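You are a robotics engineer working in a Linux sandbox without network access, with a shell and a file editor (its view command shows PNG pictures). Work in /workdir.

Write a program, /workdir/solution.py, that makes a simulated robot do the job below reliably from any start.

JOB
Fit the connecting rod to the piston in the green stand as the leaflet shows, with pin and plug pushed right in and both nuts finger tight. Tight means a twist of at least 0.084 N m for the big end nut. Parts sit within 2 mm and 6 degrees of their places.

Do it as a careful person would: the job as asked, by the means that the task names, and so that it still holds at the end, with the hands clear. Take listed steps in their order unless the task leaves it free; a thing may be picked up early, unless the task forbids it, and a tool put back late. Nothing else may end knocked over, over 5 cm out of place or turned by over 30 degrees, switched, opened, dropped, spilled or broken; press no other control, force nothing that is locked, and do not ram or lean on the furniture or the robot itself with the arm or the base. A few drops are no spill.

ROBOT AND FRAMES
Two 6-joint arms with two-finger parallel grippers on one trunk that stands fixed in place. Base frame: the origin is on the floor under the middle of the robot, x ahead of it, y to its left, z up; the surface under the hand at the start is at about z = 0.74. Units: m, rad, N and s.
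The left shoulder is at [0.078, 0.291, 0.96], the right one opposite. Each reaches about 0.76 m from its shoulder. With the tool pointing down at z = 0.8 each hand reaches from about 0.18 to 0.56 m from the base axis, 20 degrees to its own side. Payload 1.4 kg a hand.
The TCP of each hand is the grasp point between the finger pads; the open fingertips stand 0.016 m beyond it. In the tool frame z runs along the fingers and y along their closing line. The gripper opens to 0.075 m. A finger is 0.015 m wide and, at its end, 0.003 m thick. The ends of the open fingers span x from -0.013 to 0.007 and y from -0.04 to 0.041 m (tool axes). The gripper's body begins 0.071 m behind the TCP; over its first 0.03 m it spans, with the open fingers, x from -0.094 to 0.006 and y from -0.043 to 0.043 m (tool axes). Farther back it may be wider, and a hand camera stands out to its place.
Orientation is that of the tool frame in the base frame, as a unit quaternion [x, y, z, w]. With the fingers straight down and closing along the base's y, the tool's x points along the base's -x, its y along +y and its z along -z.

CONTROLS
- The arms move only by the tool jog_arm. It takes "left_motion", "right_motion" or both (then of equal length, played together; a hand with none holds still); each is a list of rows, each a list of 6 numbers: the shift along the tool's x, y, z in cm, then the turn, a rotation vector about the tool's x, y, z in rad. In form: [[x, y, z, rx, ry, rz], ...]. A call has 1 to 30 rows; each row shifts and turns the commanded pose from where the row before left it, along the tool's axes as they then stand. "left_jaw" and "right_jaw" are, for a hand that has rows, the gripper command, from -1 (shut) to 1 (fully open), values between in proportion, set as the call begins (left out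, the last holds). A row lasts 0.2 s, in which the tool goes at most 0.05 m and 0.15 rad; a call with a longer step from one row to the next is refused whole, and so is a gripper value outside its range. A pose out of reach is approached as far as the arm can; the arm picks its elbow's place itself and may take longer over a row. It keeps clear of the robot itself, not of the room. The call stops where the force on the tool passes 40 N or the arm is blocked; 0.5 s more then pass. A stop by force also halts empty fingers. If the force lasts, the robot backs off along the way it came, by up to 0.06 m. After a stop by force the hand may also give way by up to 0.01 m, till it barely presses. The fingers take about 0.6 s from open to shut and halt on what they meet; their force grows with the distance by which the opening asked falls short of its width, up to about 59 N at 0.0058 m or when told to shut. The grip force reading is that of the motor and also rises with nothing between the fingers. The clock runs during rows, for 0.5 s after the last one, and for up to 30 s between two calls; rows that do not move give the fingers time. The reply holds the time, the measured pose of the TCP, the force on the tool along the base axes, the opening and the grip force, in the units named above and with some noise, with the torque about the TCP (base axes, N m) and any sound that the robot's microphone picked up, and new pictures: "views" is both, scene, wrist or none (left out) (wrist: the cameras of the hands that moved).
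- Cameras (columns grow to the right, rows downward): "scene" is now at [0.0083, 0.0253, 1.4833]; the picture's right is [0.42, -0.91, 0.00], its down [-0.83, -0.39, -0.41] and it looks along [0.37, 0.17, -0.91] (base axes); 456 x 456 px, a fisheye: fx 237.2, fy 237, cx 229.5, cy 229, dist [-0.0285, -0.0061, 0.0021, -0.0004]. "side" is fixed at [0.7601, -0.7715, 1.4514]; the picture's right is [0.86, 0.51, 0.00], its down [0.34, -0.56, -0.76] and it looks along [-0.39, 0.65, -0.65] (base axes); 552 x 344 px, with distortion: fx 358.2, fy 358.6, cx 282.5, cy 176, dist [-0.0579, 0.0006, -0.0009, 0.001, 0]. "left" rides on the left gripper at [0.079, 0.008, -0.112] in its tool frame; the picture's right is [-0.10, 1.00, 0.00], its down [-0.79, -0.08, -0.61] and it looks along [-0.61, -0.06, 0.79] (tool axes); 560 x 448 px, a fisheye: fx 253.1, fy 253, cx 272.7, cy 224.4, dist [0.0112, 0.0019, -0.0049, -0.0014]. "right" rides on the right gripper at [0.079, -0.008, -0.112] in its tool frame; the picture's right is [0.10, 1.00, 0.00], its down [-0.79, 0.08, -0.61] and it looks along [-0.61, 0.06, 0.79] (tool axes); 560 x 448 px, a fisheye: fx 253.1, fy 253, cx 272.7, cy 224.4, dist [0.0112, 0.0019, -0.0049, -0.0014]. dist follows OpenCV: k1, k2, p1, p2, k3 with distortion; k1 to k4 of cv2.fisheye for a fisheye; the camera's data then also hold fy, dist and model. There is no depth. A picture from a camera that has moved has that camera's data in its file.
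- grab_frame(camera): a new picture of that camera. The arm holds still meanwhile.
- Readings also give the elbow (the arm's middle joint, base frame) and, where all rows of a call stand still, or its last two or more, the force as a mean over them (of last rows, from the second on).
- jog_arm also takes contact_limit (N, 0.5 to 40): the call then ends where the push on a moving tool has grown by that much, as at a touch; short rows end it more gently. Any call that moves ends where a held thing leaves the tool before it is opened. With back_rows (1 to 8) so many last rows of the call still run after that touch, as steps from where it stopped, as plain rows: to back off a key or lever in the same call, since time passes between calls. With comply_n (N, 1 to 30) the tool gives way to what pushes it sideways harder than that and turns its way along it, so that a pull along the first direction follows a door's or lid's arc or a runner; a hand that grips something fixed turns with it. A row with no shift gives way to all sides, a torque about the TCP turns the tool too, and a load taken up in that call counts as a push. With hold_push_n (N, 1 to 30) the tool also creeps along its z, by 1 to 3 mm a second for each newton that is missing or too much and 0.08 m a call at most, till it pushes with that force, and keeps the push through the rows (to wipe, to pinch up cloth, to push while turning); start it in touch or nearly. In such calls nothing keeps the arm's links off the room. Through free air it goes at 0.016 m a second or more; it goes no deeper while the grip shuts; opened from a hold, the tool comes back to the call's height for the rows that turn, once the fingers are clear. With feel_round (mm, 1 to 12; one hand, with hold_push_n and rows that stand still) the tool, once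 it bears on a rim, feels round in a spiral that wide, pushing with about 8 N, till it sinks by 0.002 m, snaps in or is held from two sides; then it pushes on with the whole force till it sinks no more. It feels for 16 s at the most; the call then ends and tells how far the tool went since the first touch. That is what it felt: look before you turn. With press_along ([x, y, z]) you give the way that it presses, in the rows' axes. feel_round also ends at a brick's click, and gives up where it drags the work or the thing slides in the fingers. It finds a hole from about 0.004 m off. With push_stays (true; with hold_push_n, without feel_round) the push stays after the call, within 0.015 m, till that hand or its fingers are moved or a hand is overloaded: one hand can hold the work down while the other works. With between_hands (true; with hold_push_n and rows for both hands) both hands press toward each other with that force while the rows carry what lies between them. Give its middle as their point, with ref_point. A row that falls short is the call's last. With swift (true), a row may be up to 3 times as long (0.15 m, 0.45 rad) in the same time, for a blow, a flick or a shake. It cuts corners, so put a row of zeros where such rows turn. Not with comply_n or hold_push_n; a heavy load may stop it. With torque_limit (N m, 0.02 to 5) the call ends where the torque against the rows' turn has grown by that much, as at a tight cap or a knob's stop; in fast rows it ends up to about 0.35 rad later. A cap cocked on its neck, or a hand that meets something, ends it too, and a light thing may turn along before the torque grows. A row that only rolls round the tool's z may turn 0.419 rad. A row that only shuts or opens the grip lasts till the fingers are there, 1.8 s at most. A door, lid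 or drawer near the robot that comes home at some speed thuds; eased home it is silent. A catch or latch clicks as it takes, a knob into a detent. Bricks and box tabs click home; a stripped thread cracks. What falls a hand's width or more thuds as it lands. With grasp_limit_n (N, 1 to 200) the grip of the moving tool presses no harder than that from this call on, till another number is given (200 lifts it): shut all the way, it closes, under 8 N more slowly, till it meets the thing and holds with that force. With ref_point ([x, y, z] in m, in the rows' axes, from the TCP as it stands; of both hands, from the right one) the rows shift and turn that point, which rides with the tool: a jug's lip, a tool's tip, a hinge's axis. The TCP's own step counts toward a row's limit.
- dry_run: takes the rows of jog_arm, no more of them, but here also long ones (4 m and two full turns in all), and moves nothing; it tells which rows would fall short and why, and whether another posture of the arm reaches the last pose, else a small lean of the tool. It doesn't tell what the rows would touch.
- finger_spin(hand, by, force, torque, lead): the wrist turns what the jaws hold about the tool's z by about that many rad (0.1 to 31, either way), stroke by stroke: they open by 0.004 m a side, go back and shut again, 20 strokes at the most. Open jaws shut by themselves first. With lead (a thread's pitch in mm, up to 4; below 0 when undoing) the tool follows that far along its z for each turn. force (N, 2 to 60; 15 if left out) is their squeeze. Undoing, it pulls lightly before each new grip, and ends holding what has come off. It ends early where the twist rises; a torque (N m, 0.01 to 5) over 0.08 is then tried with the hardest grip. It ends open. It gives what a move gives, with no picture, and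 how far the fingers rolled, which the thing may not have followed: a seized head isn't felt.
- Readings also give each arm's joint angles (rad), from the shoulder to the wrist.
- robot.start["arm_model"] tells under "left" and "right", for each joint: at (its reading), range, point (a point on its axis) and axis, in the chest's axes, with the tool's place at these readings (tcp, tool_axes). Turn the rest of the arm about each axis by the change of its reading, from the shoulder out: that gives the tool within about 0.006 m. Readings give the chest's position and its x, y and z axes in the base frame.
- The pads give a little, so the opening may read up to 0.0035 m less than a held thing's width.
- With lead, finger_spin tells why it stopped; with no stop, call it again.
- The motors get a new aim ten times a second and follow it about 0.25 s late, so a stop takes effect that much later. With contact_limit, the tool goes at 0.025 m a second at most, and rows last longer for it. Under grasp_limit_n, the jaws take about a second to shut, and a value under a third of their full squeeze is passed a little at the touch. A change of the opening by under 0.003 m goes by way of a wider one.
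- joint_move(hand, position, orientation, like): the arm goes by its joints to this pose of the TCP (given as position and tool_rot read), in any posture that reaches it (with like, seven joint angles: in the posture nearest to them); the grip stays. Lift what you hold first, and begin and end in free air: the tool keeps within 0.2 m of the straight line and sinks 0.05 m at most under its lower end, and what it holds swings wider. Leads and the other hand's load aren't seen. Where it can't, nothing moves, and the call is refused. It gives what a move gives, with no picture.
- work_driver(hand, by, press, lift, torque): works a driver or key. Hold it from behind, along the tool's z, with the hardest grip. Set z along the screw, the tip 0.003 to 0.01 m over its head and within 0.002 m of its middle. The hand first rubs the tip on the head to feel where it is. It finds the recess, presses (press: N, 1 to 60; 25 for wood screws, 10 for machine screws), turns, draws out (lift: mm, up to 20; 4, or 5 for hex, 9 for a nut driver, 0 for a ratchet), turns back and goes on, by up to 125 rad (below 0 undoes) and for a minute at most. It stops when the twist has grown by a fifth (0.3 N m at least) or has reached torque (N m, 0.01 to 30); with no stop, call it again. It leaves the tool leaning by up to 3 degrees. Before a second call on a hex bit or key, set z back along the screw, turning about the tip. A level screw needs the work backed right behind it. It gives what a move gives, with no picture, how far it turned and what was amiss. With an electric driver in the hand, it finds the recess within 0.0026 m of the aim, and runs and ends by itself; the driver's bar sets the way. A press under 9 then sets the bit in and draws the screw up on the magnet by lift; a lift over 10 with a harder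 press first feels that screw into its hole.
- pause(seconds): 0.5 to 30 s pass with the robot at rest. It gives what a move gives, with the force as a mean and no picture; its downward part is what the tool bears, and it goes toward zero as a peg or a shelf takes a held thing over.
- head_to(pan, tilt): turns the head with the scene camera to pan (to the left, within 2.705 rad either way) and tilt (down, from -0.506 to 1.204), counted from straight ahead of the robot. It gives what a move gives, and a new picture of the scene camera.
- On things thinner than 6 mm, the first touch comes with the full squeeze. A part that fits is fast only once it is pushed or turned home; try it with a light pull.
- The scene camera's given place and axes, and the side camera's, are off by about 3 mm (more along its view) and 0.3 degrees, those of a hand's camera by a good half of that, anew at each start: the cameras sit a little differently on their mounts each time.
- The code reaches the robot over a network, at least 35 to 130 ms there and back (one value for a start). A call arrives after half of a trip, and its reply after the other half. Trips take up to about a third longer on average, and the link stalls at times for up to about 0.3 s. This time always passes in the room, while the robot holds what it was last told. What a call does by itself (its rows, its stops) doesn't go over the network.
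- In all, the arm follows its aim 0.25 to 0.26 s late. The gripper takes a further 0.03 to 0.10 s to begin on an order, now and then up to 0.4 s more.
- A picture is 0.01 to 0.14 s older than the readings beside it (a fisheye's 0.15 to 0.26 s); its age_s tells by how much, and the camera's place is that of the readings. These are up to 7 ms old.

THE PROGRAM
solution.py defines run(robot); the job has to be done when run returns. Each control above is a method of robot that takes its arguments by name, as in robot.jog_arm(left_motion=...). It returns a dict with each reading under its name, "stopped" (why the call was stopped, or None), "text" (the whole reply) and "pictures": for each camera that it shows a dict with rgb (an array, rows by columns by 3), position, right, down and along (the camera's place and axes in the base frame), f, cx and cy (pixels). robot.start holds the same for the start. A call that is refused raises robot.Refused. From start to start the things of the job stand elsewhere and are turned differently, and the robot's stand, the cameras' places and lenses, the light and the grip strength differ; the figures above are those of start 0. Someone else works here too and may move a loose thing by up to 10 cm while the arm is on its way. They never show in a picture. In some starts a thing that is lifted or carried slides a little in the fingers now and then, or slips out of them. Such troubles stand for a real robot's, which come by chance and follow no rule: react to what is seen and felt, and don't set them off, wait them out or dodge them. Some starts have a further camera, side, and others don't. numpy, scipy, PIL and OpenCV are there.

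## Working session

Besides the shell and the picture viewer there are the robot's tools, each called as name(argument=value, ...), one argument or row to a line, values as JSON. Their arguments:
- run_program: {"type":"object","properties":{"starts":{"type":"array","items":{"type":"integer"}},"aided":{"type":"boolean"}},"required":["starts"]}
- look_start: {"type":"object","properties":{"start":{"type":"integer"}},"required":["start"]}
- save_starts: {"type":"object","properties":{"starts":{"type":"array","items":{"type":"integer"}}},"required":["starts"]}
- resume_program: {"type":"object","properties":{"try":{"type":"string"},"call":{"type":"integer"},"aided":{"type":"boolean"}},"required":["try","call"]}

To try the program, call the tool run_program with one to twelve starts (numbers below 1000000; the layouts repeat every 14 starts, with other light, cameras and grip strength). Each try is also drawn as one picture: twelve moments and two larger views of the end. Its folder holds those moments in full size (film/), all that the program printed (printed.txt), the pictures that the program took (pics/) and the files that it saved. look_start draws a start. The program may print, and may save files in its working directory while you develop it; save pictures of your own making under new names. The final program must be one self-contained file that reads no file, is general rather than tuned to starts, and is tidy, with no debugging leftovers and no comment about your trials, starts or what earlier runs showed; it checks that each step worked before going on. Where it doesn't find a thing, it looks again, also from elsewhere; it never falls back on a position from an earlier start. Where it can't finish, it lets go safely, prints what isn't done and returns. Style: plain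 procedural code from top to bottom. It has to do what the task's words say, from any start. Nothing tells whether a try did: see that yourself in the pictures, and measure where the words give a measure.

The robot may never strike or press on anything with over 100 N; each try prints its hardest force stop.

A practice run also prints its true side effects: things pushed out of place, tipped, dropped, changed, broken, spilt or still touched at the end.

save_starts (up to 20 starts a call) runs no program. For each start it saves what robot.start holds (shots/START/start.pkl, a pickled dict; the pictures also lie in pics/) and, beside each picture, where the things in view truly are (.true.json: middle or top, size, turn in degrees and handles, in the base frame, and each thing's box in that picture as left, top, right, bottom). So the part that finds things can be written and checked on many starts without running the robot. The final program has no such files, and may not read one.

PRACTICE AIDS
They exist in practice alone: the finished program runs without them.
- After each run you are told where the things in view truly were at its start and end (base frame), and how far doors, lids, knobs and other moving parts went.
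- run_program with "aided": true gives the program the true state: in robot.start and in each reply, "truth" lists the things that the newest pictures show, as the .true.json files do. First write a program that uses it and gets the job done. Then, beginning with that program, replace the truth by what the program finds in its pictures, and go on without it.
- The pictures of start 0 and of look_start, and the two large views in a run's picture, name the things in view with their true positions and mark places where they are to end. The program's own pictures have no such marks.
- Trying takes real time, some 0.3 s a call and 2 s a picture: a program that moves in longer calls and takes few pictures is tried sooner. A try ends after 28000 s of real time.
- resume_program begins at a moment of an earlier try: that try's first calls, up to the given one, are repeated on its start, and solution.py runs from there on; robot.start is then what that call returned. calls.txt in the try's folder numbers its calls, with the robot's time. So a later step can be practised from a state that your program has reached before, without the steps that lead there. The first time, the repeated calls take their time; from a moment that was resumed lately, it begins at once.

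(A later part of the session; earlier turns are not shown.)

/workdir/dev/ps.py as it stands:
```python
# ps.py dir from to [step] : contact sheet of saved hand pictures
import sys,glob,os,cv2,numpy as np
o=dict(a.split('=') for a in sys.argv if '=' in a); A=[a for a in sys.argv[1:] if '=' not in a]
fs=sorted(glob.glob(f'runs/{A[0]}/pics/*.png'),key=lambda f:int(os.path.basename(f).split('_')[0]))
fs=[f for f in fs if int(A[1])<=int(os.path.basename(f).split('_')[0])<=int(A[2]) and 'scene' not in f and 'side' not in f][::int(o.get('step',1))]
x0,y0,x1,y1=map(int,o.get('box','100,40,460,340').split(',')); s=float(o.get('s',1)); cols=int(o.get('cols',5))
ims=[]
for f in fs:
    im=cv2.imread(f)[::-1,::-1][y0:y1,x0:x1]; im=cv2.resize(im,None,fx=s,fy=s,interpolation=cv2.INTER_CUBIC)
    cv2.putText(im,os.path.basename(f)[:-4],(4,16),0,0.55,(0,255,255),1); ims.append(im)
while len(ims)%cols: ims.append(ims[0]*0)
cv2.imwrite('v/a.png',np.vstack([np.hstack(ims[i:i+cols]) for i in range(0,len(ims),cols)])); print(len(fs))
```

View /workdir/v/b.png

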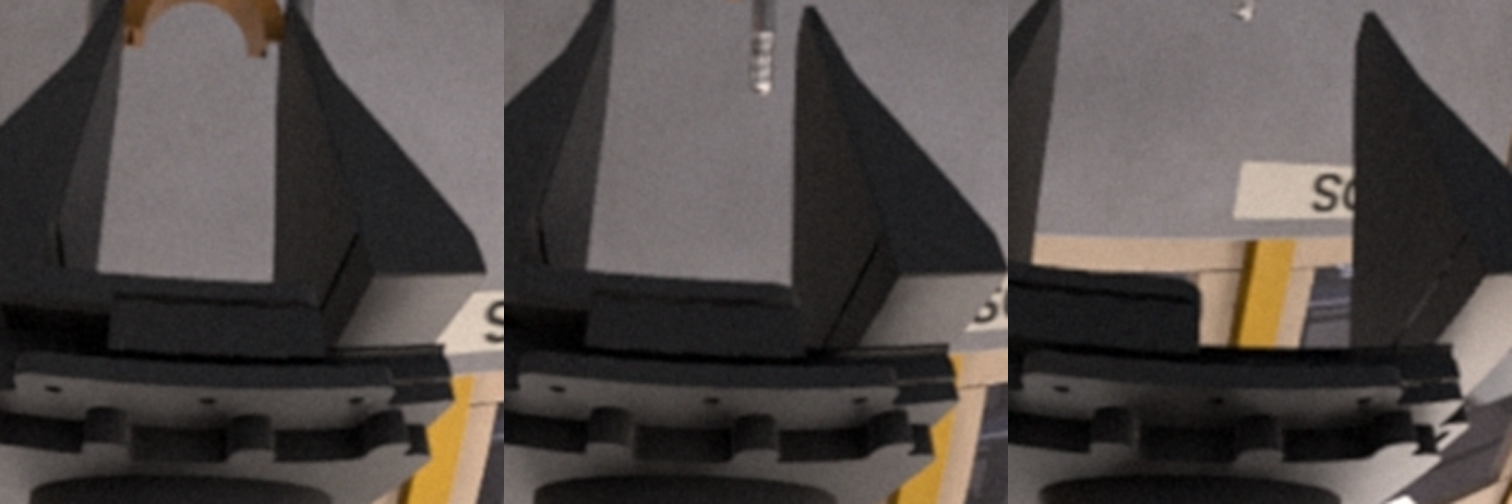

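```bash
cd /workdir; cat src/90_fit.py
```

```text
# ---------------------------------------------------------------- fitting the parts

# How far each part can shift (mm) and turn (degrees) once it is in the work, along and about its own axes.
LEEWAY = dict(rod=([1, 1, 4], [4, 3, 3]), pin=([4, 0.5, 0.5], 1.5), plug=([4, 0.5, 0.5], 1.5),
              shell=([1, 1, 4], [4, 3, 3]), cap=([0.7, 1, 4], [2, 0.4, 2]), nut=([0.8, 0.8, 1.5], [1.5, 1.5, 25]))


def misfit(job, name, point=np.zeros(3)):
    """How far a point of a part is from its place, in mm along the stand's axes."""
    return (apply(inv(seat(job, name)) @ where(job, name), point) - point) / MM


def sight_work(job, arm, name):
    """Take a picture at the stand, and learn from it where the hand and the seat of a part are."""
    view, wandering = look(job, arm), slot(arm["hand"]).start + np.arange(6)
    job["cov"][wandering, wandering] += (0.6 * PLAY) ** 2
    for other in ["stand"] + dict(pin=["piston"], plug=["piston"], shell=["rod"]).get(name, []):
        sight(job, view, other)
    return view


def way_in(job, name):
    return job["at"]["stand"][:3, :3] @ (EX if name in ("pin", "plug") else -EZ)


def to_go(job, name, point=np.zeros(3)):
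    """How many mm a point of a part has still to go along its way in."""
    return (apply(seat(job, name), point) - apply(where(job, name), point)) @ way_in(job, name) / MM


def before_seat(job, name, mm):
    return pose(p=-mm * MM * way_in(job, name)) @ seat(job, name)


def standoff(job, arm):
    """The tool pose that has the held part clear of the work and ready to go in."""
    return seat(job, arm["holds"]) @ STANDOFF[kind(arm["holds"])] @ inv(arm["grip"])


def sight_offered(job, arm, doubt):
    """Check the held part against the stand, allowing so many times the usual doubt about how it sits."""
    usual = [(0.5, 0.3, 1.5), (1, 6, 0.2)] if arm["holds"] == "rod" else [(1.5, 0.3, 1.5), (1.5, 4, 1.5)]
    return sight_held(job, sight_work(job, arm, arm["holds"]), *doubt * np.array(usual))


def offer(job, arm, mm):
    """Bring the held part to so many mm before its seat, checking it against the stand in pictures on the way."""
    name = arm["holds"]
    travel(job, arm, standoff(job, arm), exact=True)
    if not (sight_offered(job, arm, 1) or sight_offered(job, arm, 3)):
        return False
    follow(job, arm, line(tool_at(arm), before_seat(job, name, mm) @ inv(arm["grip"]), 4))
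    if not sight_offered(job, arm, 0.35):
        sight_offered(job, arm, 1.5)
    log('near', misfit(job, name), between(seat(job, name), where(job, name))[3:] / DEG, lag(arm))
    return True


def press(job, arm, point, step, force, sway=0.0):
    """Move a point of the tool by a step while pushing with a force, and sway it sideways by so many N."""
    n = 14 if sway else 4 + int(norm(step) / 0.003)
    share = np.minimum(np.arange(1, n + 1) / (n - 3), 1)[:, None]
    way, side = unit(force), job["at"]["stand"][:3, 1]
    sways = np.array([[*side, 0, 0, 0], [*np.cross(way, side) * 1.4, 0, 0, 0], [0, 0, 0, *EZ * 0.2 * abs(way[2])]])
    loads = np.r_[force, 0, 0, 0] * np.minimum(np.arange(1, n + 1) / 2, 1)[:, None]
    loads[1:-1] += sway * np.sin(np.arange(n - 2)[:, None] * np.pi / 3 + [0, 1.6, 0.8]) @ sways
    bear(job, arm, pose(p=share * step) @ tool_at(arm), point, loads)


def work_in(job, arm, point, goal, way, efforts):
    """Push a point of the tool along a way to a goal, with the next effort (force, sway) each time it sticks.

    Returns the mm that it lacks."""
    def lacking():
        return (goal - apply(tool_at(arm), point)) @ way / MM

    for force, sway in efforts:
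        left = np.inf
        while 0.3 < lacking() < left - 1.5:
            left = lacking()
            aside = goal - apply(tool_at(arm), point) - left * MM * way
            press(job, arm, point, 0.7 * aside + min(left + 1, 2 if sway else 6) * MM * way, force * way, sway)
            log('  work', force, sway, (apply(tool_at(arm), point) - goal) @ job["at"]["stand"][:3, :3] * 1e3)
    return lacking()


def work_part(job, arm, point, mm, efforts):
    """Push the held part in till a point of it is so many mm before its seat; returns the mm that it lacks."""
    goal = apply(before_seat(job, arm["holds"], mm), point)
    return work_in(job, arm, apply(arm["grip"], point), goal, way_in(job, arm["holds"]), efforts)


def enter(job, arm, point, entry, inside, efforts):
    """Start a point of the held part through a narrow entry and on till it is inside, both in mm before its seat.

    Where it lands on an edge, it is drawn back and tried a little to the side."""
    name = arm["holds"]
    way, side = way_in(job, name), seat(job, name)[:3, 1]
    short = 1.2 * (kind(name) == "nut")  # a nut that lands on its stud slides away from the arm when pushed
    for a, b in ((0, 0), (-2, 0), (2, 0), (0, 2), (0, -2), (-3.5, 0), (3.5, 0)):
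        tip = apply(arm["grip"], point)
        target = apply(before_seat(job, name, entry), point) + ((a - short) * np.cross(way, side) + b * side) * MM
        if way[2] < -0.5:
            arc_down = unit(point_rates(arm, tip)[:3, 1])
            trim(job, arm, tip, target - 3.5 * MM * arc_down, arc_down, 3.5)
            lower(job, arm, tip, to_go(job, name, point) - entry + 5)
        else:
            creep(job, arm, tip, target, way, [(-2.5, 1.5), (-0.5, 1), (2, 1.3)])
        log('enter', a, b, misfit(job, name, point))
        goal = target + (entry - inside) * MM * way
        lacking = work_in(job, arm, tip, goal, way, efforts)
        if lacking < 1 and norm(np.cross(apply(tool_at(arm), tip) - goal, way)) < 5.5 * MM:
            return True
        follow(job, arm, line(tool_at(arm), before_seat(job, name, entry + 6) @ inv(arm["grip"]), 3))
        if not sight_offered(job, arm, 0.7):
            break
    return False


def withdraw(job, arm, x, z, **options):
    """Move the hand by so many mm along the stand's x and z."""
    T = tool_at(arm)
    follow(job, arm, line(T, pose(p=job["at"]["stand"][:3, :3] @ [x * MM, 0, z * MM]) @ T, 6), **options)


def poke(job, arm, end, start, efforts):
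    """Push with the shut fingertips along the bore to an end, from so many mm before it. Returns the mm it lacks."""
    way, R = way_in(job, "pin"), job["at"]["stand"][:3, :3] @ tool_axes(0, 52 * DEG)
    T = pose(R, end - (start + 6) * MM * way - R @ CORNER)
    if norm(between(tool_at(arm), T)[:3]) > 0.05 or norm(between(tool_at(arm), T)[3:]) > 0.3:
        travel(job, use(job, arm), pose(p=-0.025 * way) @ T, gap=40, exact=True)
        sight_work(job, arm, "plug")
    set_gap(job, arm, 0)
    follow(job, arm, line(tool_at(arm), T, 4))
    creep(job, arm, CORNER, end, way, [(mm, 2) for mm in np.linspace(-start - 2, 0, 2 + int(start / 6))])
    lacking = work_in(job, arm, CORNER, end + 2 * MM * way, way, efforts) - 2
    withdraw(job, arm, -35, 5)
    return lacking


def step_aside(job, arm, point, degrees):
    """Take the hand's camera to where it sees a point of the work from so many degrees beside the bore's line."""
    way = way_in(job, "pin")
    aside = rot(EZ * np.sign(bearing(point, arm["base"]) - bearing(way)) * degrees * DEG) @ way - 0.3 * EZ
    T, _ = viewpoint(job, arm, point, aside, 0.19, margin=0.015)
    travel(job, use(job, arm), tool_at(arm) if T is None else T, gap=75)


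def insert(job, arm):
    """Bring the held part into its seat, or as far as the fingers can follow. False if it does not go in."""
    name, origin = arm["holds"], np.zeros(3)
    lightly, firmly = [(0.5, 0), (1.5, 0), (2.5, 0), (2, 1)], [(1, 0), (2.5, 0), (4, 1), (6, 1.5)]
    if name == "rod":
        return (offer(job, arm, 33) and enter(job, arm, origin, 26, 21, lightly[:2])
                and enter(job, arm, EZ * 90 * MM, 15, 10.5, firmly)
                and work_part(job, arm, EZ * 90 * MM, 2.5, firmly) < 10)
    if name == "pin":
        return (offer(job, arm, 52) and enter(job, arm, EX * 20.5 * MM, 47.7, 42, lightly)
                and work_part(job, arm, -EX * 10 * MM, 23.5, firmly) < 12)
    if name == "plug":
        fingers_at_face = apply(SEAT[name] @ inv(arm["grip"]), CORNER)[0] / MM - FACE_X
        return (offer(job, arm, 22) and enter(job, arm, EX * 10 * MM, 19, 14, lightly)
                and enter(job, arm, EX * 10 * MM, 11.2, 7, lightly[:2] + [(1.5, 0.7)])
                and work_part(job, arm, origin, fingers_at_face - 0.5, [(1, 0), (3, 0), (3, 0.7)]) < 3)
    if name == "shell":
        return offer(job, arm, 20) and enter(job, arm, origin, 11, 8, [(0.3, 0), (1, 0.7)])
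    if name == "cap":
        return (offer(job, arm, 47) and enter(job, arm, origin, 40, 34, lightly)
                and work_part(job, arm, origin, 3.5, firmly + [(7, 2)]) < 2)
    return (offer(job, arm, 24) and enter(job, arm, origin, 16, 11, lightly[:2])
            and work_part(job, arm, origin, 9.5, lightly[:1]) < 4)


def copper_in_mouth(job, view):
    """Whether the plug's head shows in the piston's mouth."""
    ring = rot(EX * np.arange(12)[:, None] * np.pi / 6) @ EY * MM
    pixels = project(view, apply(job["at"]["piston"] @ shift(FACE_X - 2, 0, BORE_Z), [6 * ring, 12 * ring]))
    colours = np.log(lookup(view["image"], pixels) + 6)
    head, around = np.median(colours[..., 0] - colours[..., 2], axis=1)
    log('  copper', head - around)
    return head - around > 0.5


def in_work(job, arm, name):
    """Look whether a part that was let go is about as far in as it should be, and note how it sits."""
    T = before_seat(job, name, max(to_go(job, name), 0))
    believe(job, name, T, spread(*LEEWAY[kind(name)], both(T[:3, :3])))
    view = sight_work(job, arm, name)
    seen = sight(job, view, name, dict(pin=0.5, plug=0.3).get(name, 0.55))
    log('in_work', name, seen, misfit(job, name), between(seat(job, name), where(job, name))[3:] / DEG, truth(job, name))
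    return copper_in_mouth(job, view) if name == "plug" else seen


def inspect(job, arm, name):
    """Look for a part in the work, and from a second place if it does not show from the first."""
    T = seat(job, name)
    point = apply(seat(job, "pin"), EX * (FACE_X - 8) * MM) if name in RACK else middle(name, T)
    if name in RACK:
        step_aside(job, arm, point, 50)
    elif norm(between(tool_at(arm), T)[:3]) > 0.12:
        travel(job, use(job, arm), T @ shift(-40, 0, 15) @ grasp_pose(FITTING_GRASP[name][0], 60), gap=75)
    if in_work(job, arm, name):
        return True
    step_aside(job, arm, point, 25)
    return in_work(job, arm, name)


def is_home(job, name):
    """Whether a part was last seen at its seat. The shell may lie a little askew, since the cap levels it."""
    off = between(seat(job, name), job["at"][name])
    return to_go(job, name) < 1.6 and norm(off[:3]) < 4.5 * MM and norm(off[3:]) < (12 if name == "shell" else 5) * DEG


def push_pin(job, arm):
    """Push the pin in till its end is at the piston's face; the plug takes it the rest of the way."""
    mouth = apply(seat(job, "pin"), EX * (FACE_X - 1) * MM)
    lacking = poke(job, arm, mouth, max(to_go(job, "pin") - 6, 2), [(0.5, 0), (3, 0), (6, 1), (9, 2)])
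    job["at"]["pin"] = before_seat(job, "pin", lacking + 7.7)
    return lacking < 2


def push_plug(job, arm):
    """Push the plug in, and the pin ahead of it, till they stop."""
    poke(job, arm, apply(seat(job, "plug"), -EX * 10 * MM), max(to_go(job, "plug"), 3) + 2, [(1, 0), (4, 0), (8, 0.7)])
    job["at"]["plug"] = seat(job, "plug")


# ---------------------------------------------------------------- turning the nuts

def stroke_plan(job, name):
    """An arm, and tool poses in the seat's frame that take it clockwise round a nut by one or two of its flats."""
    plans = []
    for arm, span, lean in itertools.product(ready_arms(job), (120, 60), (50, 56, 62, 68)):
        yaws = np.arange(span - 100, 101, 5)[:, None] - np.arange(0, span + 1, 7.5)
        sweeps = pose(rot(EZ * DEG * yaws[..., None])) @ grasp_pose((5, 0, 11), lean)
        spare = joints_for(arm, seat(job, name) @ shift(z=15) @ sweeps)[1].min(1)
        if spare.max() > 0.05:
            plans.append((min(spare.max(), 0.28) + 0.002 * (span - lean), arm, sweeps[spare.argmax()]))
            log('strokes', arm['hand'], span, lean, spare.max())
    if not plans:
        raise Unfinished("no hand can turn the " + name)
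    return max(plans, key=lambda plan: plan[0])[1:]


def stroke(job, arm, sweep, feel):
    """Grip the nut and turn it. To feel is to go in short steps, till the nut stays behind and spreads the fingers.

    A steady pull keeps the rod from rocking, which would walk the pin out.
    Returns the poses that the tool went through, and whether the nut stayed behind."""
    pull, gaps = -4.5 * way_in(job, "pin") - 0.5 * EZ, []
    for first, end in itertools.pairwise([0, *range(1, len(sweep) + 1, 2)] if feel else [0, len(sweep)]):
        follow(job, arm, sweep[first:end], gap=0, wait=0 if gaps else 3, force=pull, grasp_limit_n=30)
        gaps.append(arm["gap"])
        spread_out = gaps[-1] > max(min(gaps), 12.1) + 0.6
        if spread_out or gaps[-1] < 9:
            break
    log('  stroke', np.array(gaps), between(sweep[end - 1], tool_at(arm)) * 1e3)
    relax(job, arm)
    return sweep[:end], spread_out


def straddle(job, arm, name, strokes):
    """Bring the open fingers down over a nut, and round it to where a stroke begins."""
    half = len(strokes) // 2
    travel(job, use(job, arm), seat(job, name) @ shift(z=22) @ strokes[half], gap=28, exact=True)
    sight_work(job, arm, name)
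    follow(job, arm, line(tool_at(arm), seat(job, name) @ strokes[half], 4) + list(seat(job, name) @ strokes[half::-1]))


def turn_down(job, name, mm):
    """Turn a nut down its stud, stroke by stroke, till it is so many mm above the cap. True if it is tight on the cap.

    To spread the fingers it has to resist with twice the twist that counts as tight."""
    arm, strokes = stroke_plan(job, name)
    half, lead, missed, by_corners, tight = len(strokes) // 2, np.zeros(3), 0, False, False
    straddle(job, arm, name, strokes)
    for n in range(800 // len(strokes)):
        unseen = (n % 4 == 0 or tight or missed) and not in_work(job, arm, name)
        gone = missed > (1 if unseen else 3)
        if tight or gone or to_go(job, name) < mm:
            break
        sweep = seat(job, name) @ (strokes[:-4] if by_corners else strokes)  # a shorter stroke brings the flats round
        trim(job, arm, TIP, apply(sweep[0], TIP), sweep[0][:3, 1], 4, 3)
        sweep, tight = stroke(job, arm, sweep, to_go(job, name) < 1.7 or missed)
        missed, by_corners = (missed + 1) * (arm["gap"] < 9), arm["gap"] > 13.5 and not by_corners
        if missed:
            set_gap(job, arm, 28)
            rise(job, arm)
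            straddle(job, arm, name, strokes)
            continue
        job["at"][name] = shift(z=-PITCH * (len(sweep) - 1) / 48) @ job["at"][name]
        follow(job, arm, pose(p=np.linspace(0, lead, len(sweep))) @ sweep[::-1], gap=28, wait=1)
        lead = np.clip(lead + 0.7 * (apply(sweep[0], TIP) - apply(tool_at(arm), TIP)), -8 * MM, 8 * MM)
        log('  back', between(sweep[0], tool_at(arm)) * 1e3, lead * 1e3)
    follow(job, arm, seat(job, name) @ pose(p=np.linspace(0, 25 * MM * EZ, half)) @ strokes[:half])
    if gone:
        lose(job, name, apply(job["at"]["stand"], -0.06 * EX))
    return tight and to_go(job, name) < 1.6


def tighten(job, name):
    """Turn a nut till it is tight. That rocks the rod and walks pin and plug out, so they are pushed back halfway."""
    if to_go(job, name) > 5.5:
        turn_down(job, name, 3.8)
        job["at"]["plug"] = before_seat(job, "plug", 5)
        push_plug(job, job[job["bringer"]["plug"]])
    return at_stand(job, name) and turn_down(job, name, -np.inf)


# ---------------------------------------------------------------- the job

def put_back(job, arm):
    """Draw the held thing clear of the work, and lay it down where it was picked up."""
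    T = standoff(job, arm)
    if norm(between(tool_at(arm), T) * np.repeat([10, 2], 3)) < 1 and joints_for(arm, T)[1] > 0:
        follow(job, arm, line(tool_at(arm), T, 5))
    travel(job, arm, shift(z=25) @ arm["taken"], exact=True)
    put_down(job, arm, arm["taken"])


def at_stand(job, name):
    return name in job["at"] and norm(misfit(job, name)) < 80 and where(job, name)[2, 3] > BENCH + 0.035


def let_go(job, arm):
    """Open the fingers; at the stand, draw back to where the part can be seen."""
    name = arm["holds"]
    job["bringer"][name] = arm["hand"]
    release(job, arm)
    if not at_stand(job, name):
        return lose(job, name, job["at"][name][:3, 3])
    job["at"][name] = before_seat(job, name, to_go(job, name) if name in RACK else 8.2 * (kind(name) == "nut"))
    withdraw(job, arm, *dict(rod=(-40, 0), pin=(-30, 0), plug=(-15, 0), nut=(-5, 22)).get(kind(name), (-30, 15)))
    if name == "rod":
        set_gap(job, arm, 75)


def bring(job, arm):
    """Put the held part into the work and let go. If it does not go in, lay it down again and return False."""
    if insert(job, arm):
        let_go(job, arm)
        return True
    put_back(job, arm)
    return False


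def advance(job, name):
    """One try at fitting a part, from wherever it is now. True if it is then home."""
    if holder(job, name):
        put_back(job, holder(job, name))
    if not at_stand(job, name):
        arm = pick(job, name)
        checkpoint(job, name)
        if not bring(job, arm):
            return False
    if kind(name) == "nut":
        return tighten(job, name)
    arm = job[job["bringer"][name]]
    if name == "pin" and to_go(job, name) < 36:  # it went deep enough in the fingers for the bore to bear it
        return push_pin(job, arm)
    if name == "plug":
        push_plug(job, arm)
    if not inspect(job, arm, name):
        return lose(job, name, apply(job["at"]["stand"], -0.06 * EX))
    checkpoint(job, name + 'in')
    if name in RACK:
        return push_pin(job, arm) if name == "pin" else is_home(job, name)
    if is_home(job, name):
        return True
    plan = min(fitting_grasps(job, name), key=lambda plan: plan["arm"] is not arm, default=None)
    if plan and grasp(job, name, plan):
        bring(job, plan["arm"])
    return False


def fit_part(job, name):
    """Fit a part and check that it is home, trying again where it is not."""
    for _ in range(7):
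        try:
            if advance(job, name):
                job["fitted"].append(name)
                believe(job, name, seat(job, name), spread([0.5, 0.5, 0.2], 0.3))
                checkpoint(job, name + 'done')
                return
        except Slipped as trouble:
            print("Trying again: %s." % trouble)
            log('SLIPPED', name)
            let_go(job, holder(job, name))
        except (Unfinished, job["robot"].Refused) as trouble:
            print("Trying again: %s." % trouble)
            log(traceback.format_exc(limit=-3))
        if name in job["bringer"] and name not in job["at"]:  # it is nowhere on the bench, so look in the work again
            job["at"][name] = before_seat(job, name, 38 * (name == "pin"))
    raise Unfinished("the %s would not go home" % name)


def refit_plug(job):
    """Push plug and pin home once more, and check them."""
    job["fitted"].remove("plug")
    job["at"]["plug"] = before_seat(job, "plug", 10)
    fit_part(job, "plug")


def stand_back(job, arm):
    """Lay down what the hand still holds and take it clear of the work."""
    try:
        if arm["holds"]:
            put_back(job, arm)
        park(job, arm)
    except (Unfinished, job["robot"].Refused) as trouble:
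        print("The %s hand stays where it is: %s." % (arm["hand"], trouble))
        job["robot"].jog_arm(**{arm["hand"] + "_motion": [[0] * 6] * 4, arm["hand"] + "_jaw": 1})


def run(robot):
    job = make_job(robot)
    try:
        for hand in HANDS:
            anchor(job, job[hand], job[hand]["read"])
        find_stand(job)
        find_leaflet(job)
        survey(job, loose(job))
        for hand in HANDS:
            calibrate(job, use(job, job[hand]))
        checkpoint(job, 'cal')
        for name in SEAT:
            fit_part(job, name)
            if kind(name) == "nut":
                refit_plug(job)
        print("All parts are fitted.")
    except (Unfinished, robot.Refused) as trouble:
        print("Stopped: %s. Not fitted: %s." % (trouble, ", ".join(name for name in SEAT if name not in job["fitted"])))
        log(traceback.format_exc())
    for hand in HANDS:
        stand_back(job, job[hand])
```

```bash
cd /workdir; python3 - <<'E'
import cv2,numpy as np
ims=[]
for n in ['310_right','321_right','323_right']:
    im=cv2.imread(f'runs/059_start201/pics/{n}.png')[::-1,::-1][200:380,200:380]
    ims.append(cv2.resize(im,None,fx=2.8,fy=2.8,interpolation=cv2.INTER_CUBIC))
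cv2.imwrite('v/b.png',np.hstack(ims))
E
python3 dev/ps.py 059_start201 346 470 box=0,0,560,448 s=0.4 cols=7; sed -n 130,290p src/70_find.py
```

```text
34
        if T is not None:
            travel(job, arm, T)
            seen += sight(job, look(job, arm), "stand")
    arm["ready"] = seen >= 4


def lowest(name, T):
    return apply(T, MESH[kind(name)]["edge"])[..., 2].min()


def resting_fit(job, view, name, area, rest, support=None):
    """The best pose of a thing that rests in this way in an area of the bench or of a support, and its score."""
    sort, solid = kind(name), MESH[kind(name)]
    known, slack = others(job, name, support) + [job["leaflet"]], spread([3, 3, 1.5], [0.01, 0.01, 8])
    spotted = [T for score, T in spot(view, sort, known, area, [rest])[:2] if score > 0.2]
    if not spotted:
        return None, 0
    shade, view = paint_maps(view, sort, known, area)[0], clearest(view, name, spotted[0])

    def turned(yaws):
        return [turn(EZ * yaw * DEG, middle(name, T)) @ T for T in spotted for yaw in yaws]

    guesses = turned(np.arange(0, max(rest[1], 180), 22.5) if sort in ("shell", "nut") else [0])
    guesses += [spotted[0] @ shift(y=y) for y in (-28, -14, 14, 28) if sort == "block"]  # the pin hides one end of it
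    T, score = best_fit(view, solid, guesses, slack, known, job["random"], 3, shade)
    if score < 0.65:
        guesses = [T] + [search(view, solid, guess, 4 * slack, known)[0] for guess in turned((-6, 0, 6))[:3]]
        T, score = best_fit(view, solid, guesses, slack, known, job["random"], 5, shade)
    if 0.3 < score < 0.6 and name in job["fallen"] and sort not in ("plug", "nut"):
        leaning, better = best_fit(view, solid, [T], spread(2, 9), known, job["random"], 20, shade)
        T, score = (leaning, better - 0.1) if better > score + 0.15 else (T, score)
    return pose(T[:3, :3], on_level(view, project(view, T[:3, 3]), T[2, 3] + area[0][2, 3] - lowest(name, T))), score


def recognise(job, view, name, reach):
    """Find a loose thing anew in a hand's picture, within a reach of where it was believed to be."""
    sort, fallen = kind(name), name in job["fallen"]
    areas = {None: (pose(p=[*middle(name, job["at"][name])[:2], BENCH]), (reach, reach))}
    near = [other for other in ("block", "cap") if fallen and other != name and other in loose(job)
            and norm((job["at"].get(other, shift()) - job["at"][name])[:2, 3]) < reach + 0.05]
    for other in near:  # a fallen thing may have knocked them aside
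        sight(job, view, other)
    if "block" in near:
        areas["block"] = block_area(job)
    T, score = max((resting_fit(job, view, name, area, rest, support) for support, area in areas.items()
                    for rest in rests(job, name)), key=lambda found: found[1])
    log('recognise', name, len(areas), score)
    least = 0.3 if sort == "pin" else 0.45  # the pin mirrors the bench, so its outline is faint
    if score < least:
        return False
    if sort in ("block", "pin") and T[:3, 0] @ job["at"]["stand"][:3, 0] < 0:
        T = T @ HALF_TURN
    rocking = dict(shell=[8, 0, 0], plug=[0, 8 if T[2, 3] > BENCH + 0.013 else 1.5, 0]).get(sort, 0)
    believe(job, name, T, on_bench(2, 3) + spread(0, rocking, both(T[:3, :3])) + fallen * spread(0.7, 1))
    return sight(job, view, name, least - 0.05)


def close_view(job, point, distance, slant=0):
    """A picture of a point on the bench from above, or from one of several slants. None if no hand gets there."""
    direction = -EZ + 0.7 * bool(slant) * rot(EZ * 2.1 * slant) @ EX
    choices = [(*viewpoint(job, arm, point, direction, distance), arm) for arm in ready_arms(job)]
    T, _, arm = min(choices, key=lambda choice: choice[1], default=(None, None, None))
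    if T is None:
        return None
    travel(job, use(job, arm), T, gap=75)
    return look(job, arm)


def ready_arms(job):
    return [job[hand] for hand in HANDS if job[hand]["ready"]]


def use(job, arm):
    """Clear the other arm out of this one's way."""
    park(job, other_arm(job, arm))
    return arm


def raised(job, name):
    return lowest(name, job["at"][name]) > BENCH + 0.005


def racked(job, name):
    """Whether a part is taken to lie in its rails on the block."""
    if name not in RACK or name in job["fitted"]:
        return False
    if name not in job["at"]:
        return True
    T = inv(job["at"].get("block", shift()) @ RACK[name]) @ job["at"][name]
    in_rails = norm(T[:2, 3] * [0.4, 1]) < 0.006 and T[0, 0] > 0.95
    return raised(job, name) and (in_rails or name not in job["fallen"])


def loose(job):
    """The things that lie free on the bench itself."""
    return [name for name in THINGS[2:] if name not in job["fitted"] and not racked(job, name)]


def lose(job, name, point):
    """Note that a thing may lie any way up; it is first looked for below a point."""
    job["fallen"].append(name)
    believe(job, name, pose(p=[*point[:2], BENCH]) @ RESTS[kind(name)][0][0], on_bench(5, 15))


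def seek(job, name, slant=0):
    """Look for a thing about where it is believed to be, first widely if it has fallen. Returns the view of it."""
    for reach in [0.16] * (name in job["fallen"]) + [0.16 if name in ("rod", "block") else 0.07]:
        distance = 0.14 + 0.45 * reach + 0.02 * slant
        view = name in job["at"] and close_view(job, middle(name, job["at"][name]), distance, slant)
        if not (view and recognise(job, view, name, reach)):
            return None
    return view


def find_in_rails(job, name):
    """Find the pin or the plug on the block. Empty rails have much the same edges, so its shade is checked too."""
    for slant in range(2):
        view = seek(job, "block", slant) or locate(job, "block")
        for part in RACK:
            if part == name or racked(job, part):
                T = job["at"]["block"] @ RACK[part]
                believe(job, part, T, spread([3.5, 1.5, 0.5], [0.5, 0.5, 1], both(T[:3, :3])) * 4 ** slant)
        if sight(job, view, name):
            shade = paint_maps(aimed(job, view), name, [], block_area(job))[0]
            if shade[covered(view, [placed(MESH[name], job["at"][name])], 0)].mean() > 0.38:
                return view
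    return lose(job, name, job["at"][name][:3, 3])


def locate(job, name):
    """Find a loose thing exactly: where it is believed to be, where the head sees it, or anywhere on the bench."""
    view = racked(job, name) and find_in_rails(job, name)
    for slant in range(3):
        view = view or seek(job, name, slant)
        if view:
            return view
        survey(job, loose(job))
    spots = apply(job["at"]["stand"], list(itertools.product((-0.23, -0.09, 0.05), np.linspace(-0.4, 0.4, 6), [0])))
    last = job["at"].get(name, job["at"]["stand"])[:3, 3]
    for point in spots[np.argsort(norm(spots - last))]:
        lose(job, name, point)
        view = seek(job, name)
        if view:
            return view
    del job["at"][name]
    raise Unfinished("the %s was not found" % name)
```

View /workdir/v/b.png

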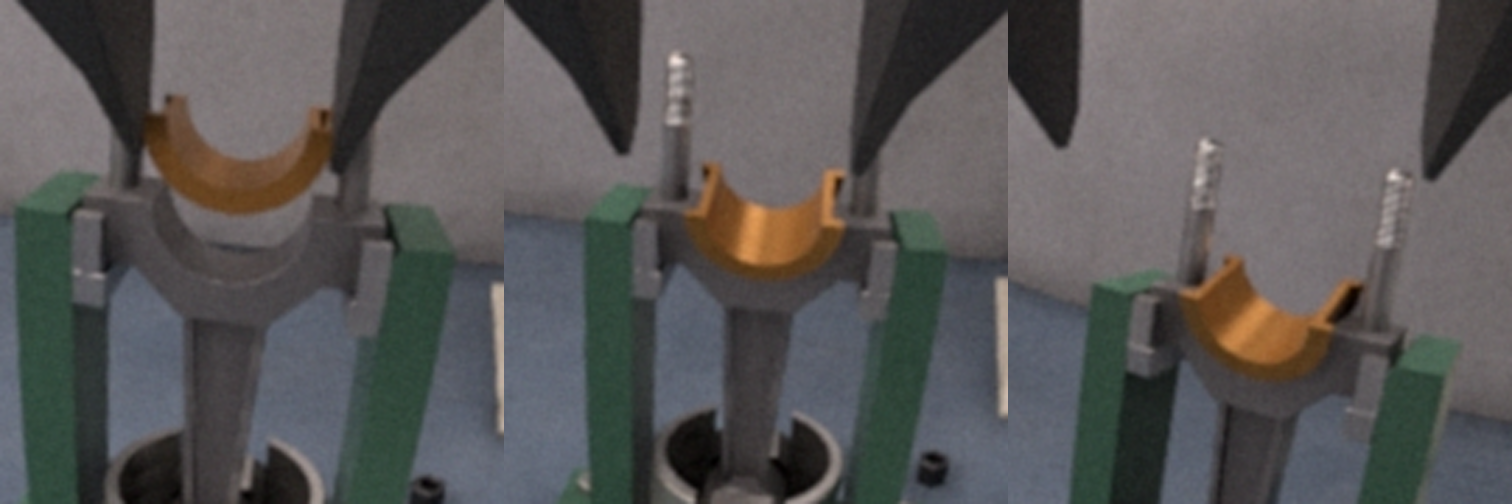

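View /workdir/v/a.png

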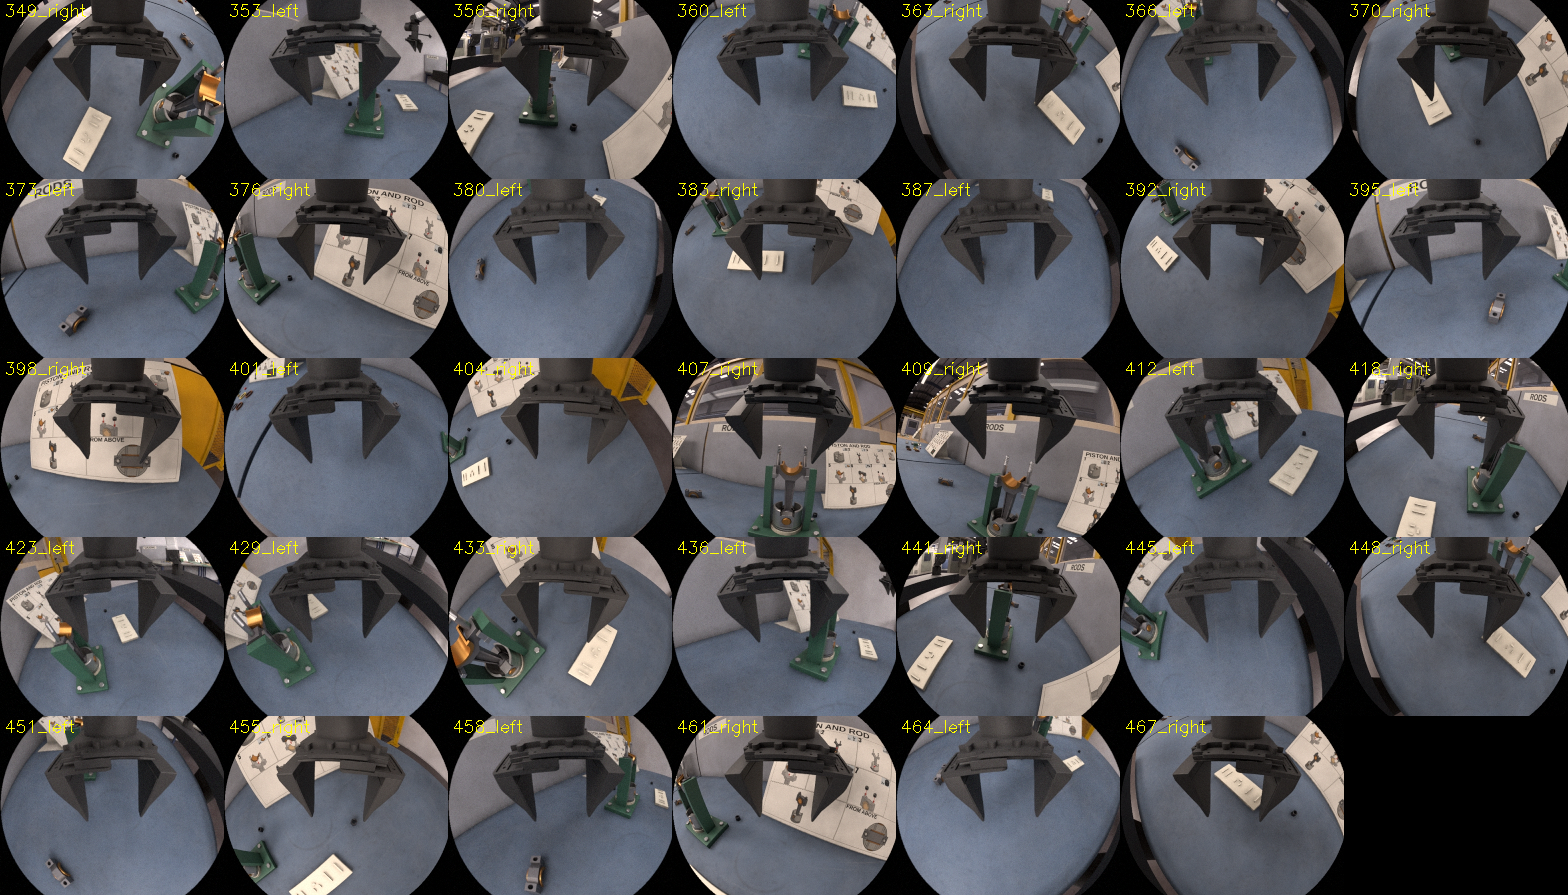

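```bash
cd /workdir; ls runs/059_start201 runs/059_start201/film; python3 dev/ps.py 059_start201 470 600 box=0,0,560,448 s=0.4 cols=7; cat src/55_belief.py
```

```text
runs/059_start201:
calls.txt
film
film.png
pics
printed.txt
solution.py

runs/059_start201/film:
00_0s.png
01_45s.png
02_130s.png
03_215s.png
04_423s.png
05_547s.png
06_719s.png
07_819s.png
08_1054s.png
09_1068s.png
10_1140s.png
11_1318s.png
32
# ---------------------------------------------------------------- what is known, and how well
# One covariance covers the errors of both arms and a nudge of every thing. The stand sets the frame.

THINGS = ("stand", "piston", "rod", "pin", "plug", "shell", "cap", "nut 1", "nut 2", "block")


class Unfinished(Exception):
    """A step did not work."""


class Slipped(Unfinished):
    """A thing fell out of the fingers."""


def slot(name):
    """Where an arm or a thing sits in the covariance."""
    n = len(ERROR_MEAN)
    if name in HANDS:
        return slice(n * HANDS.index(name), n * HANDS.index(name) + n)
    return slice(2 * n + 6 * THINGS.index(name), 2 * n + 6 * THINGS.index(name) + 6)


def kind(name):
    return name.split()[0]


def read_pose(reply, hand):
    return pose(Rotation.from_quat(reply[hand + "_tool_rot"]).as_matrix(), reply[hand + "_position"])


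def wander(job, arm, kept):
    """Of each joint's wandering error, keep this share and let the rest be unknown again."""
    at = slot(arm["hand"]).start + np.arange(6)
    arm["error"][:6] *= kept
    job["cov"][at] *= kept[:, None]
    job["cov"][:, at] *= kept
    job["cov"][at, at] += (1 - kept ** 2) * ERROR_SPREAD[:6] ** 2


def motor_angles(arm, reply):
    """The motors' angles from their own readings and from the tool's, which are rounded in different ways."""
    by_tool = ideal_joints(arm, read_pose(reply, arm["hand"]))[0]
    direct = arm["sense"] * np.array(reply[arm["hand"] + "_joint angles"])[MOTORS]
    if not arm["zeros"] or np.abs(by_tool - arm["q"]).max() > 0.05:
        arm["zeros"].append(by_tool - direct)
    rates = statics(arm, by_tool)[1] * np.repeat([4, 0.6], 3)[:, None]
    return by_tool + np.linalg.solve(rates.T @ rates + np.eye(6), direct + np.mean(arm["zeros"], 0) - by_tool)


def take_readings(job, reply):
    for hand in HANDS:
        arm = job[hand]
        arm["read"], arm["gap"] = read_pose(reply, hand), reply[hand + "_finger_gap"] / MM
        motors = motor_angles(arm, reply)
        arm["lag"] = ideal_joints(arm, arm["command"])[0] - motors
        ahead, arm["slack"] = windup(arm, motors, arm["lag"])
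        turned = motors - ahead - arm["q"]
        turned[0] *= np.clip((turned[0] / 0.004) ** 2, 0.25, 1)  # this joint rests in its play and reads unsteadily
        wander(job, arm, np.exp(-np.abs(turned) / 0.15))
        arm["q"] = arm["q"] + turned


def make_job(robot):
    variance = np.r_[ERROR_SPREAD, ERROR_SPREAD, np.zeros(6 * len(THINGS))] ** 2
    trunk = (pose(p=robot.start["chest position"]), ((-200, -450, -185), (178, 450, -95)))
    job = dict(robot=robot, cov=np.diag(variance), at={}, furniture=[trunk], fitted=[], fallen=[], tried=[], bringer={},
               random=np.random.default_rng(0))
    for hand in HANDS:
        job[hand] = make_arm(robot.start, hand)
        job[hand]["mount"] = inv(read_pose(robot.start, hand)) @ stated_pose(robot.start["pictures"][hand])
    take_readings(job, robot.start)
    return job


def holder(job, name):
    return next((job[hand] for hand in HANDS if job[hand]["holds"] == name), None)


def where(job, name):
    arm = holder(job, name)
    return tool_at(arm) @ arm["grip"] if arm else job["at"][name]


def believe(job, name, T, covariance):
    """Start afresh with a thing that no hand holds."""
    job["at"][name] = T
    job["cov"][slot(name)] = job["cov"][:, slot(name)] = 0
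    job["cov"][slot(name), slot(name)] = covariance


def others(job, *names):
    """The meshes of the known things, apart from these."""
    return [placed(MESH[kind(other)], where(job, other)) for other in job["at"] if other not in names]


def look(job, arm):
    """A new picture from a hand's camera."""
    picture = job["robot"].grab_frame(camera=arm["hand"])["pictures"][arm["hand"]]
    view = make_view(picture, tool_at(arm) @ arm["mount"])
    view["arm"] = arm
    return aimed(job, view)


def aimed(job, view):
    """The view with its camera and the hands in it where they are now believed to be."""
    view["T"] = tool_at(view["arm"]) @ view["arm"]["mount"]
    view["masks"] = [placed(hand_mesh(job[hand]["gap"] + more), tool_at(job[hand]) @ shift(x, 0, 1))
                     for hand in HANDS for more, x in ((-2, -1), (2, 1))]
    return view


def clearest(view, name, T):
    """The view to fit a thing in. On the bench the plug's highlights outdo its outline, so its colour alone is kept."""
    if name != "plug" or T[2, 3] > BENCH + 0.013:
        return view
    warm = np.log((view["image"][..., 0] + 6) / (view["image"][..., 2] + 6))
    copper = 90 * np.clip(warm - np.percentile(warm, 25), 0.12, 0.7) + 100
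    return dict(view, image=np.dstack([copper] * 3), only=COPPER, edges=[])


def sight(job, view, name, least=0.5):
    """Fit a resting thing in a hand's picture and, if it matches, learn from that about it and the arm."""
    arm, guess, solid = aimed(job, view)["arm"], job["at"][name], MESH[kind(name)]
    view, (T, rates) = clearest(view, name, guess), error_rates(arm, arm["q"])
    if name == "pin" and guess[2, 3] < BENCH + 0.013:  # it may roll, and a highlight may have passed for its edge
        job["cov"][slot(name), slot(name)] += spread([0, 3.5, 0], [0, 0, 2], both(rot(EZ * bearing(guess[:3, 0]))))
    carry = carried(guess[:3, 3] - T[:3, 3])
    H = np.zeros((6, len(job["cov"])))
    H[:, slot(name)], H[:, slot(arm["hand"])] = np.eye(6), -carry @ rates
    depth = np.r_[guess[:3, 3] - view["T"][:3, 3], 0, 0, 0] * (0 if name == "stand" else 0.01)
    before = H @ job["cov"] @ H.T + spread(0.2, 0.06, carry) + np.outer(depth, depth)
    found, information, score = search(view, solid, guess, before, others(job, name))
    if score < 0.62:
        begin = search(view, solid, guess, before + spread(2.5, 0.3, carry), others(job, name))[0]
        again = fit([view], solid, guess, before, others(job, name), (2.5, 2, 2), begin)
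        found, information, score = max((found, information, score), again, key=lambda f: f[2])
    if score >= least:
        after = np.linalg.inv(np.linalg.inv(before) + information)
        gain = job["cov"] @ H.T @ np.linalg.inv(before)
        step = gain @ between(guess, found)
        job["cov"] -= gain @ (before - after) @ gain.T
        for hand in HANDS:
            job[hand]["error"] += step[slot(hand)]
        for other in job["at"]:
            job["at"][other] = nudge(job["at"][other], step[slot(other)])
    return score >= least


def sight_held(job, view, mm, degrees):
    """Fit the held thing in its own hand's picture, to learn how it sits or has slid.

    It may have moved by about so many mm and degrees in its own axes, turning about the fingertips."""
    arm = aimed(job, view)["arm"]
    name = arm["holds"]
    degrees, least = (0.2, 0.28) if name == "pin" else (degrees, 0.4)  # the pin is too faint to tell its slant
    guess = where(job, name)
    axes = carried(guess[:3, 3] - apply(tool_at(arm), TIP)) @ both(guess[:3, :3])
    found, _, score = search(view, MESH[kind(name)], guess, spread(mm, degrees, axes), others(job, name))
    if score >= least:
        arm["grip"] = inv(tool_at(arm)) @ found
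    return score >= least
```

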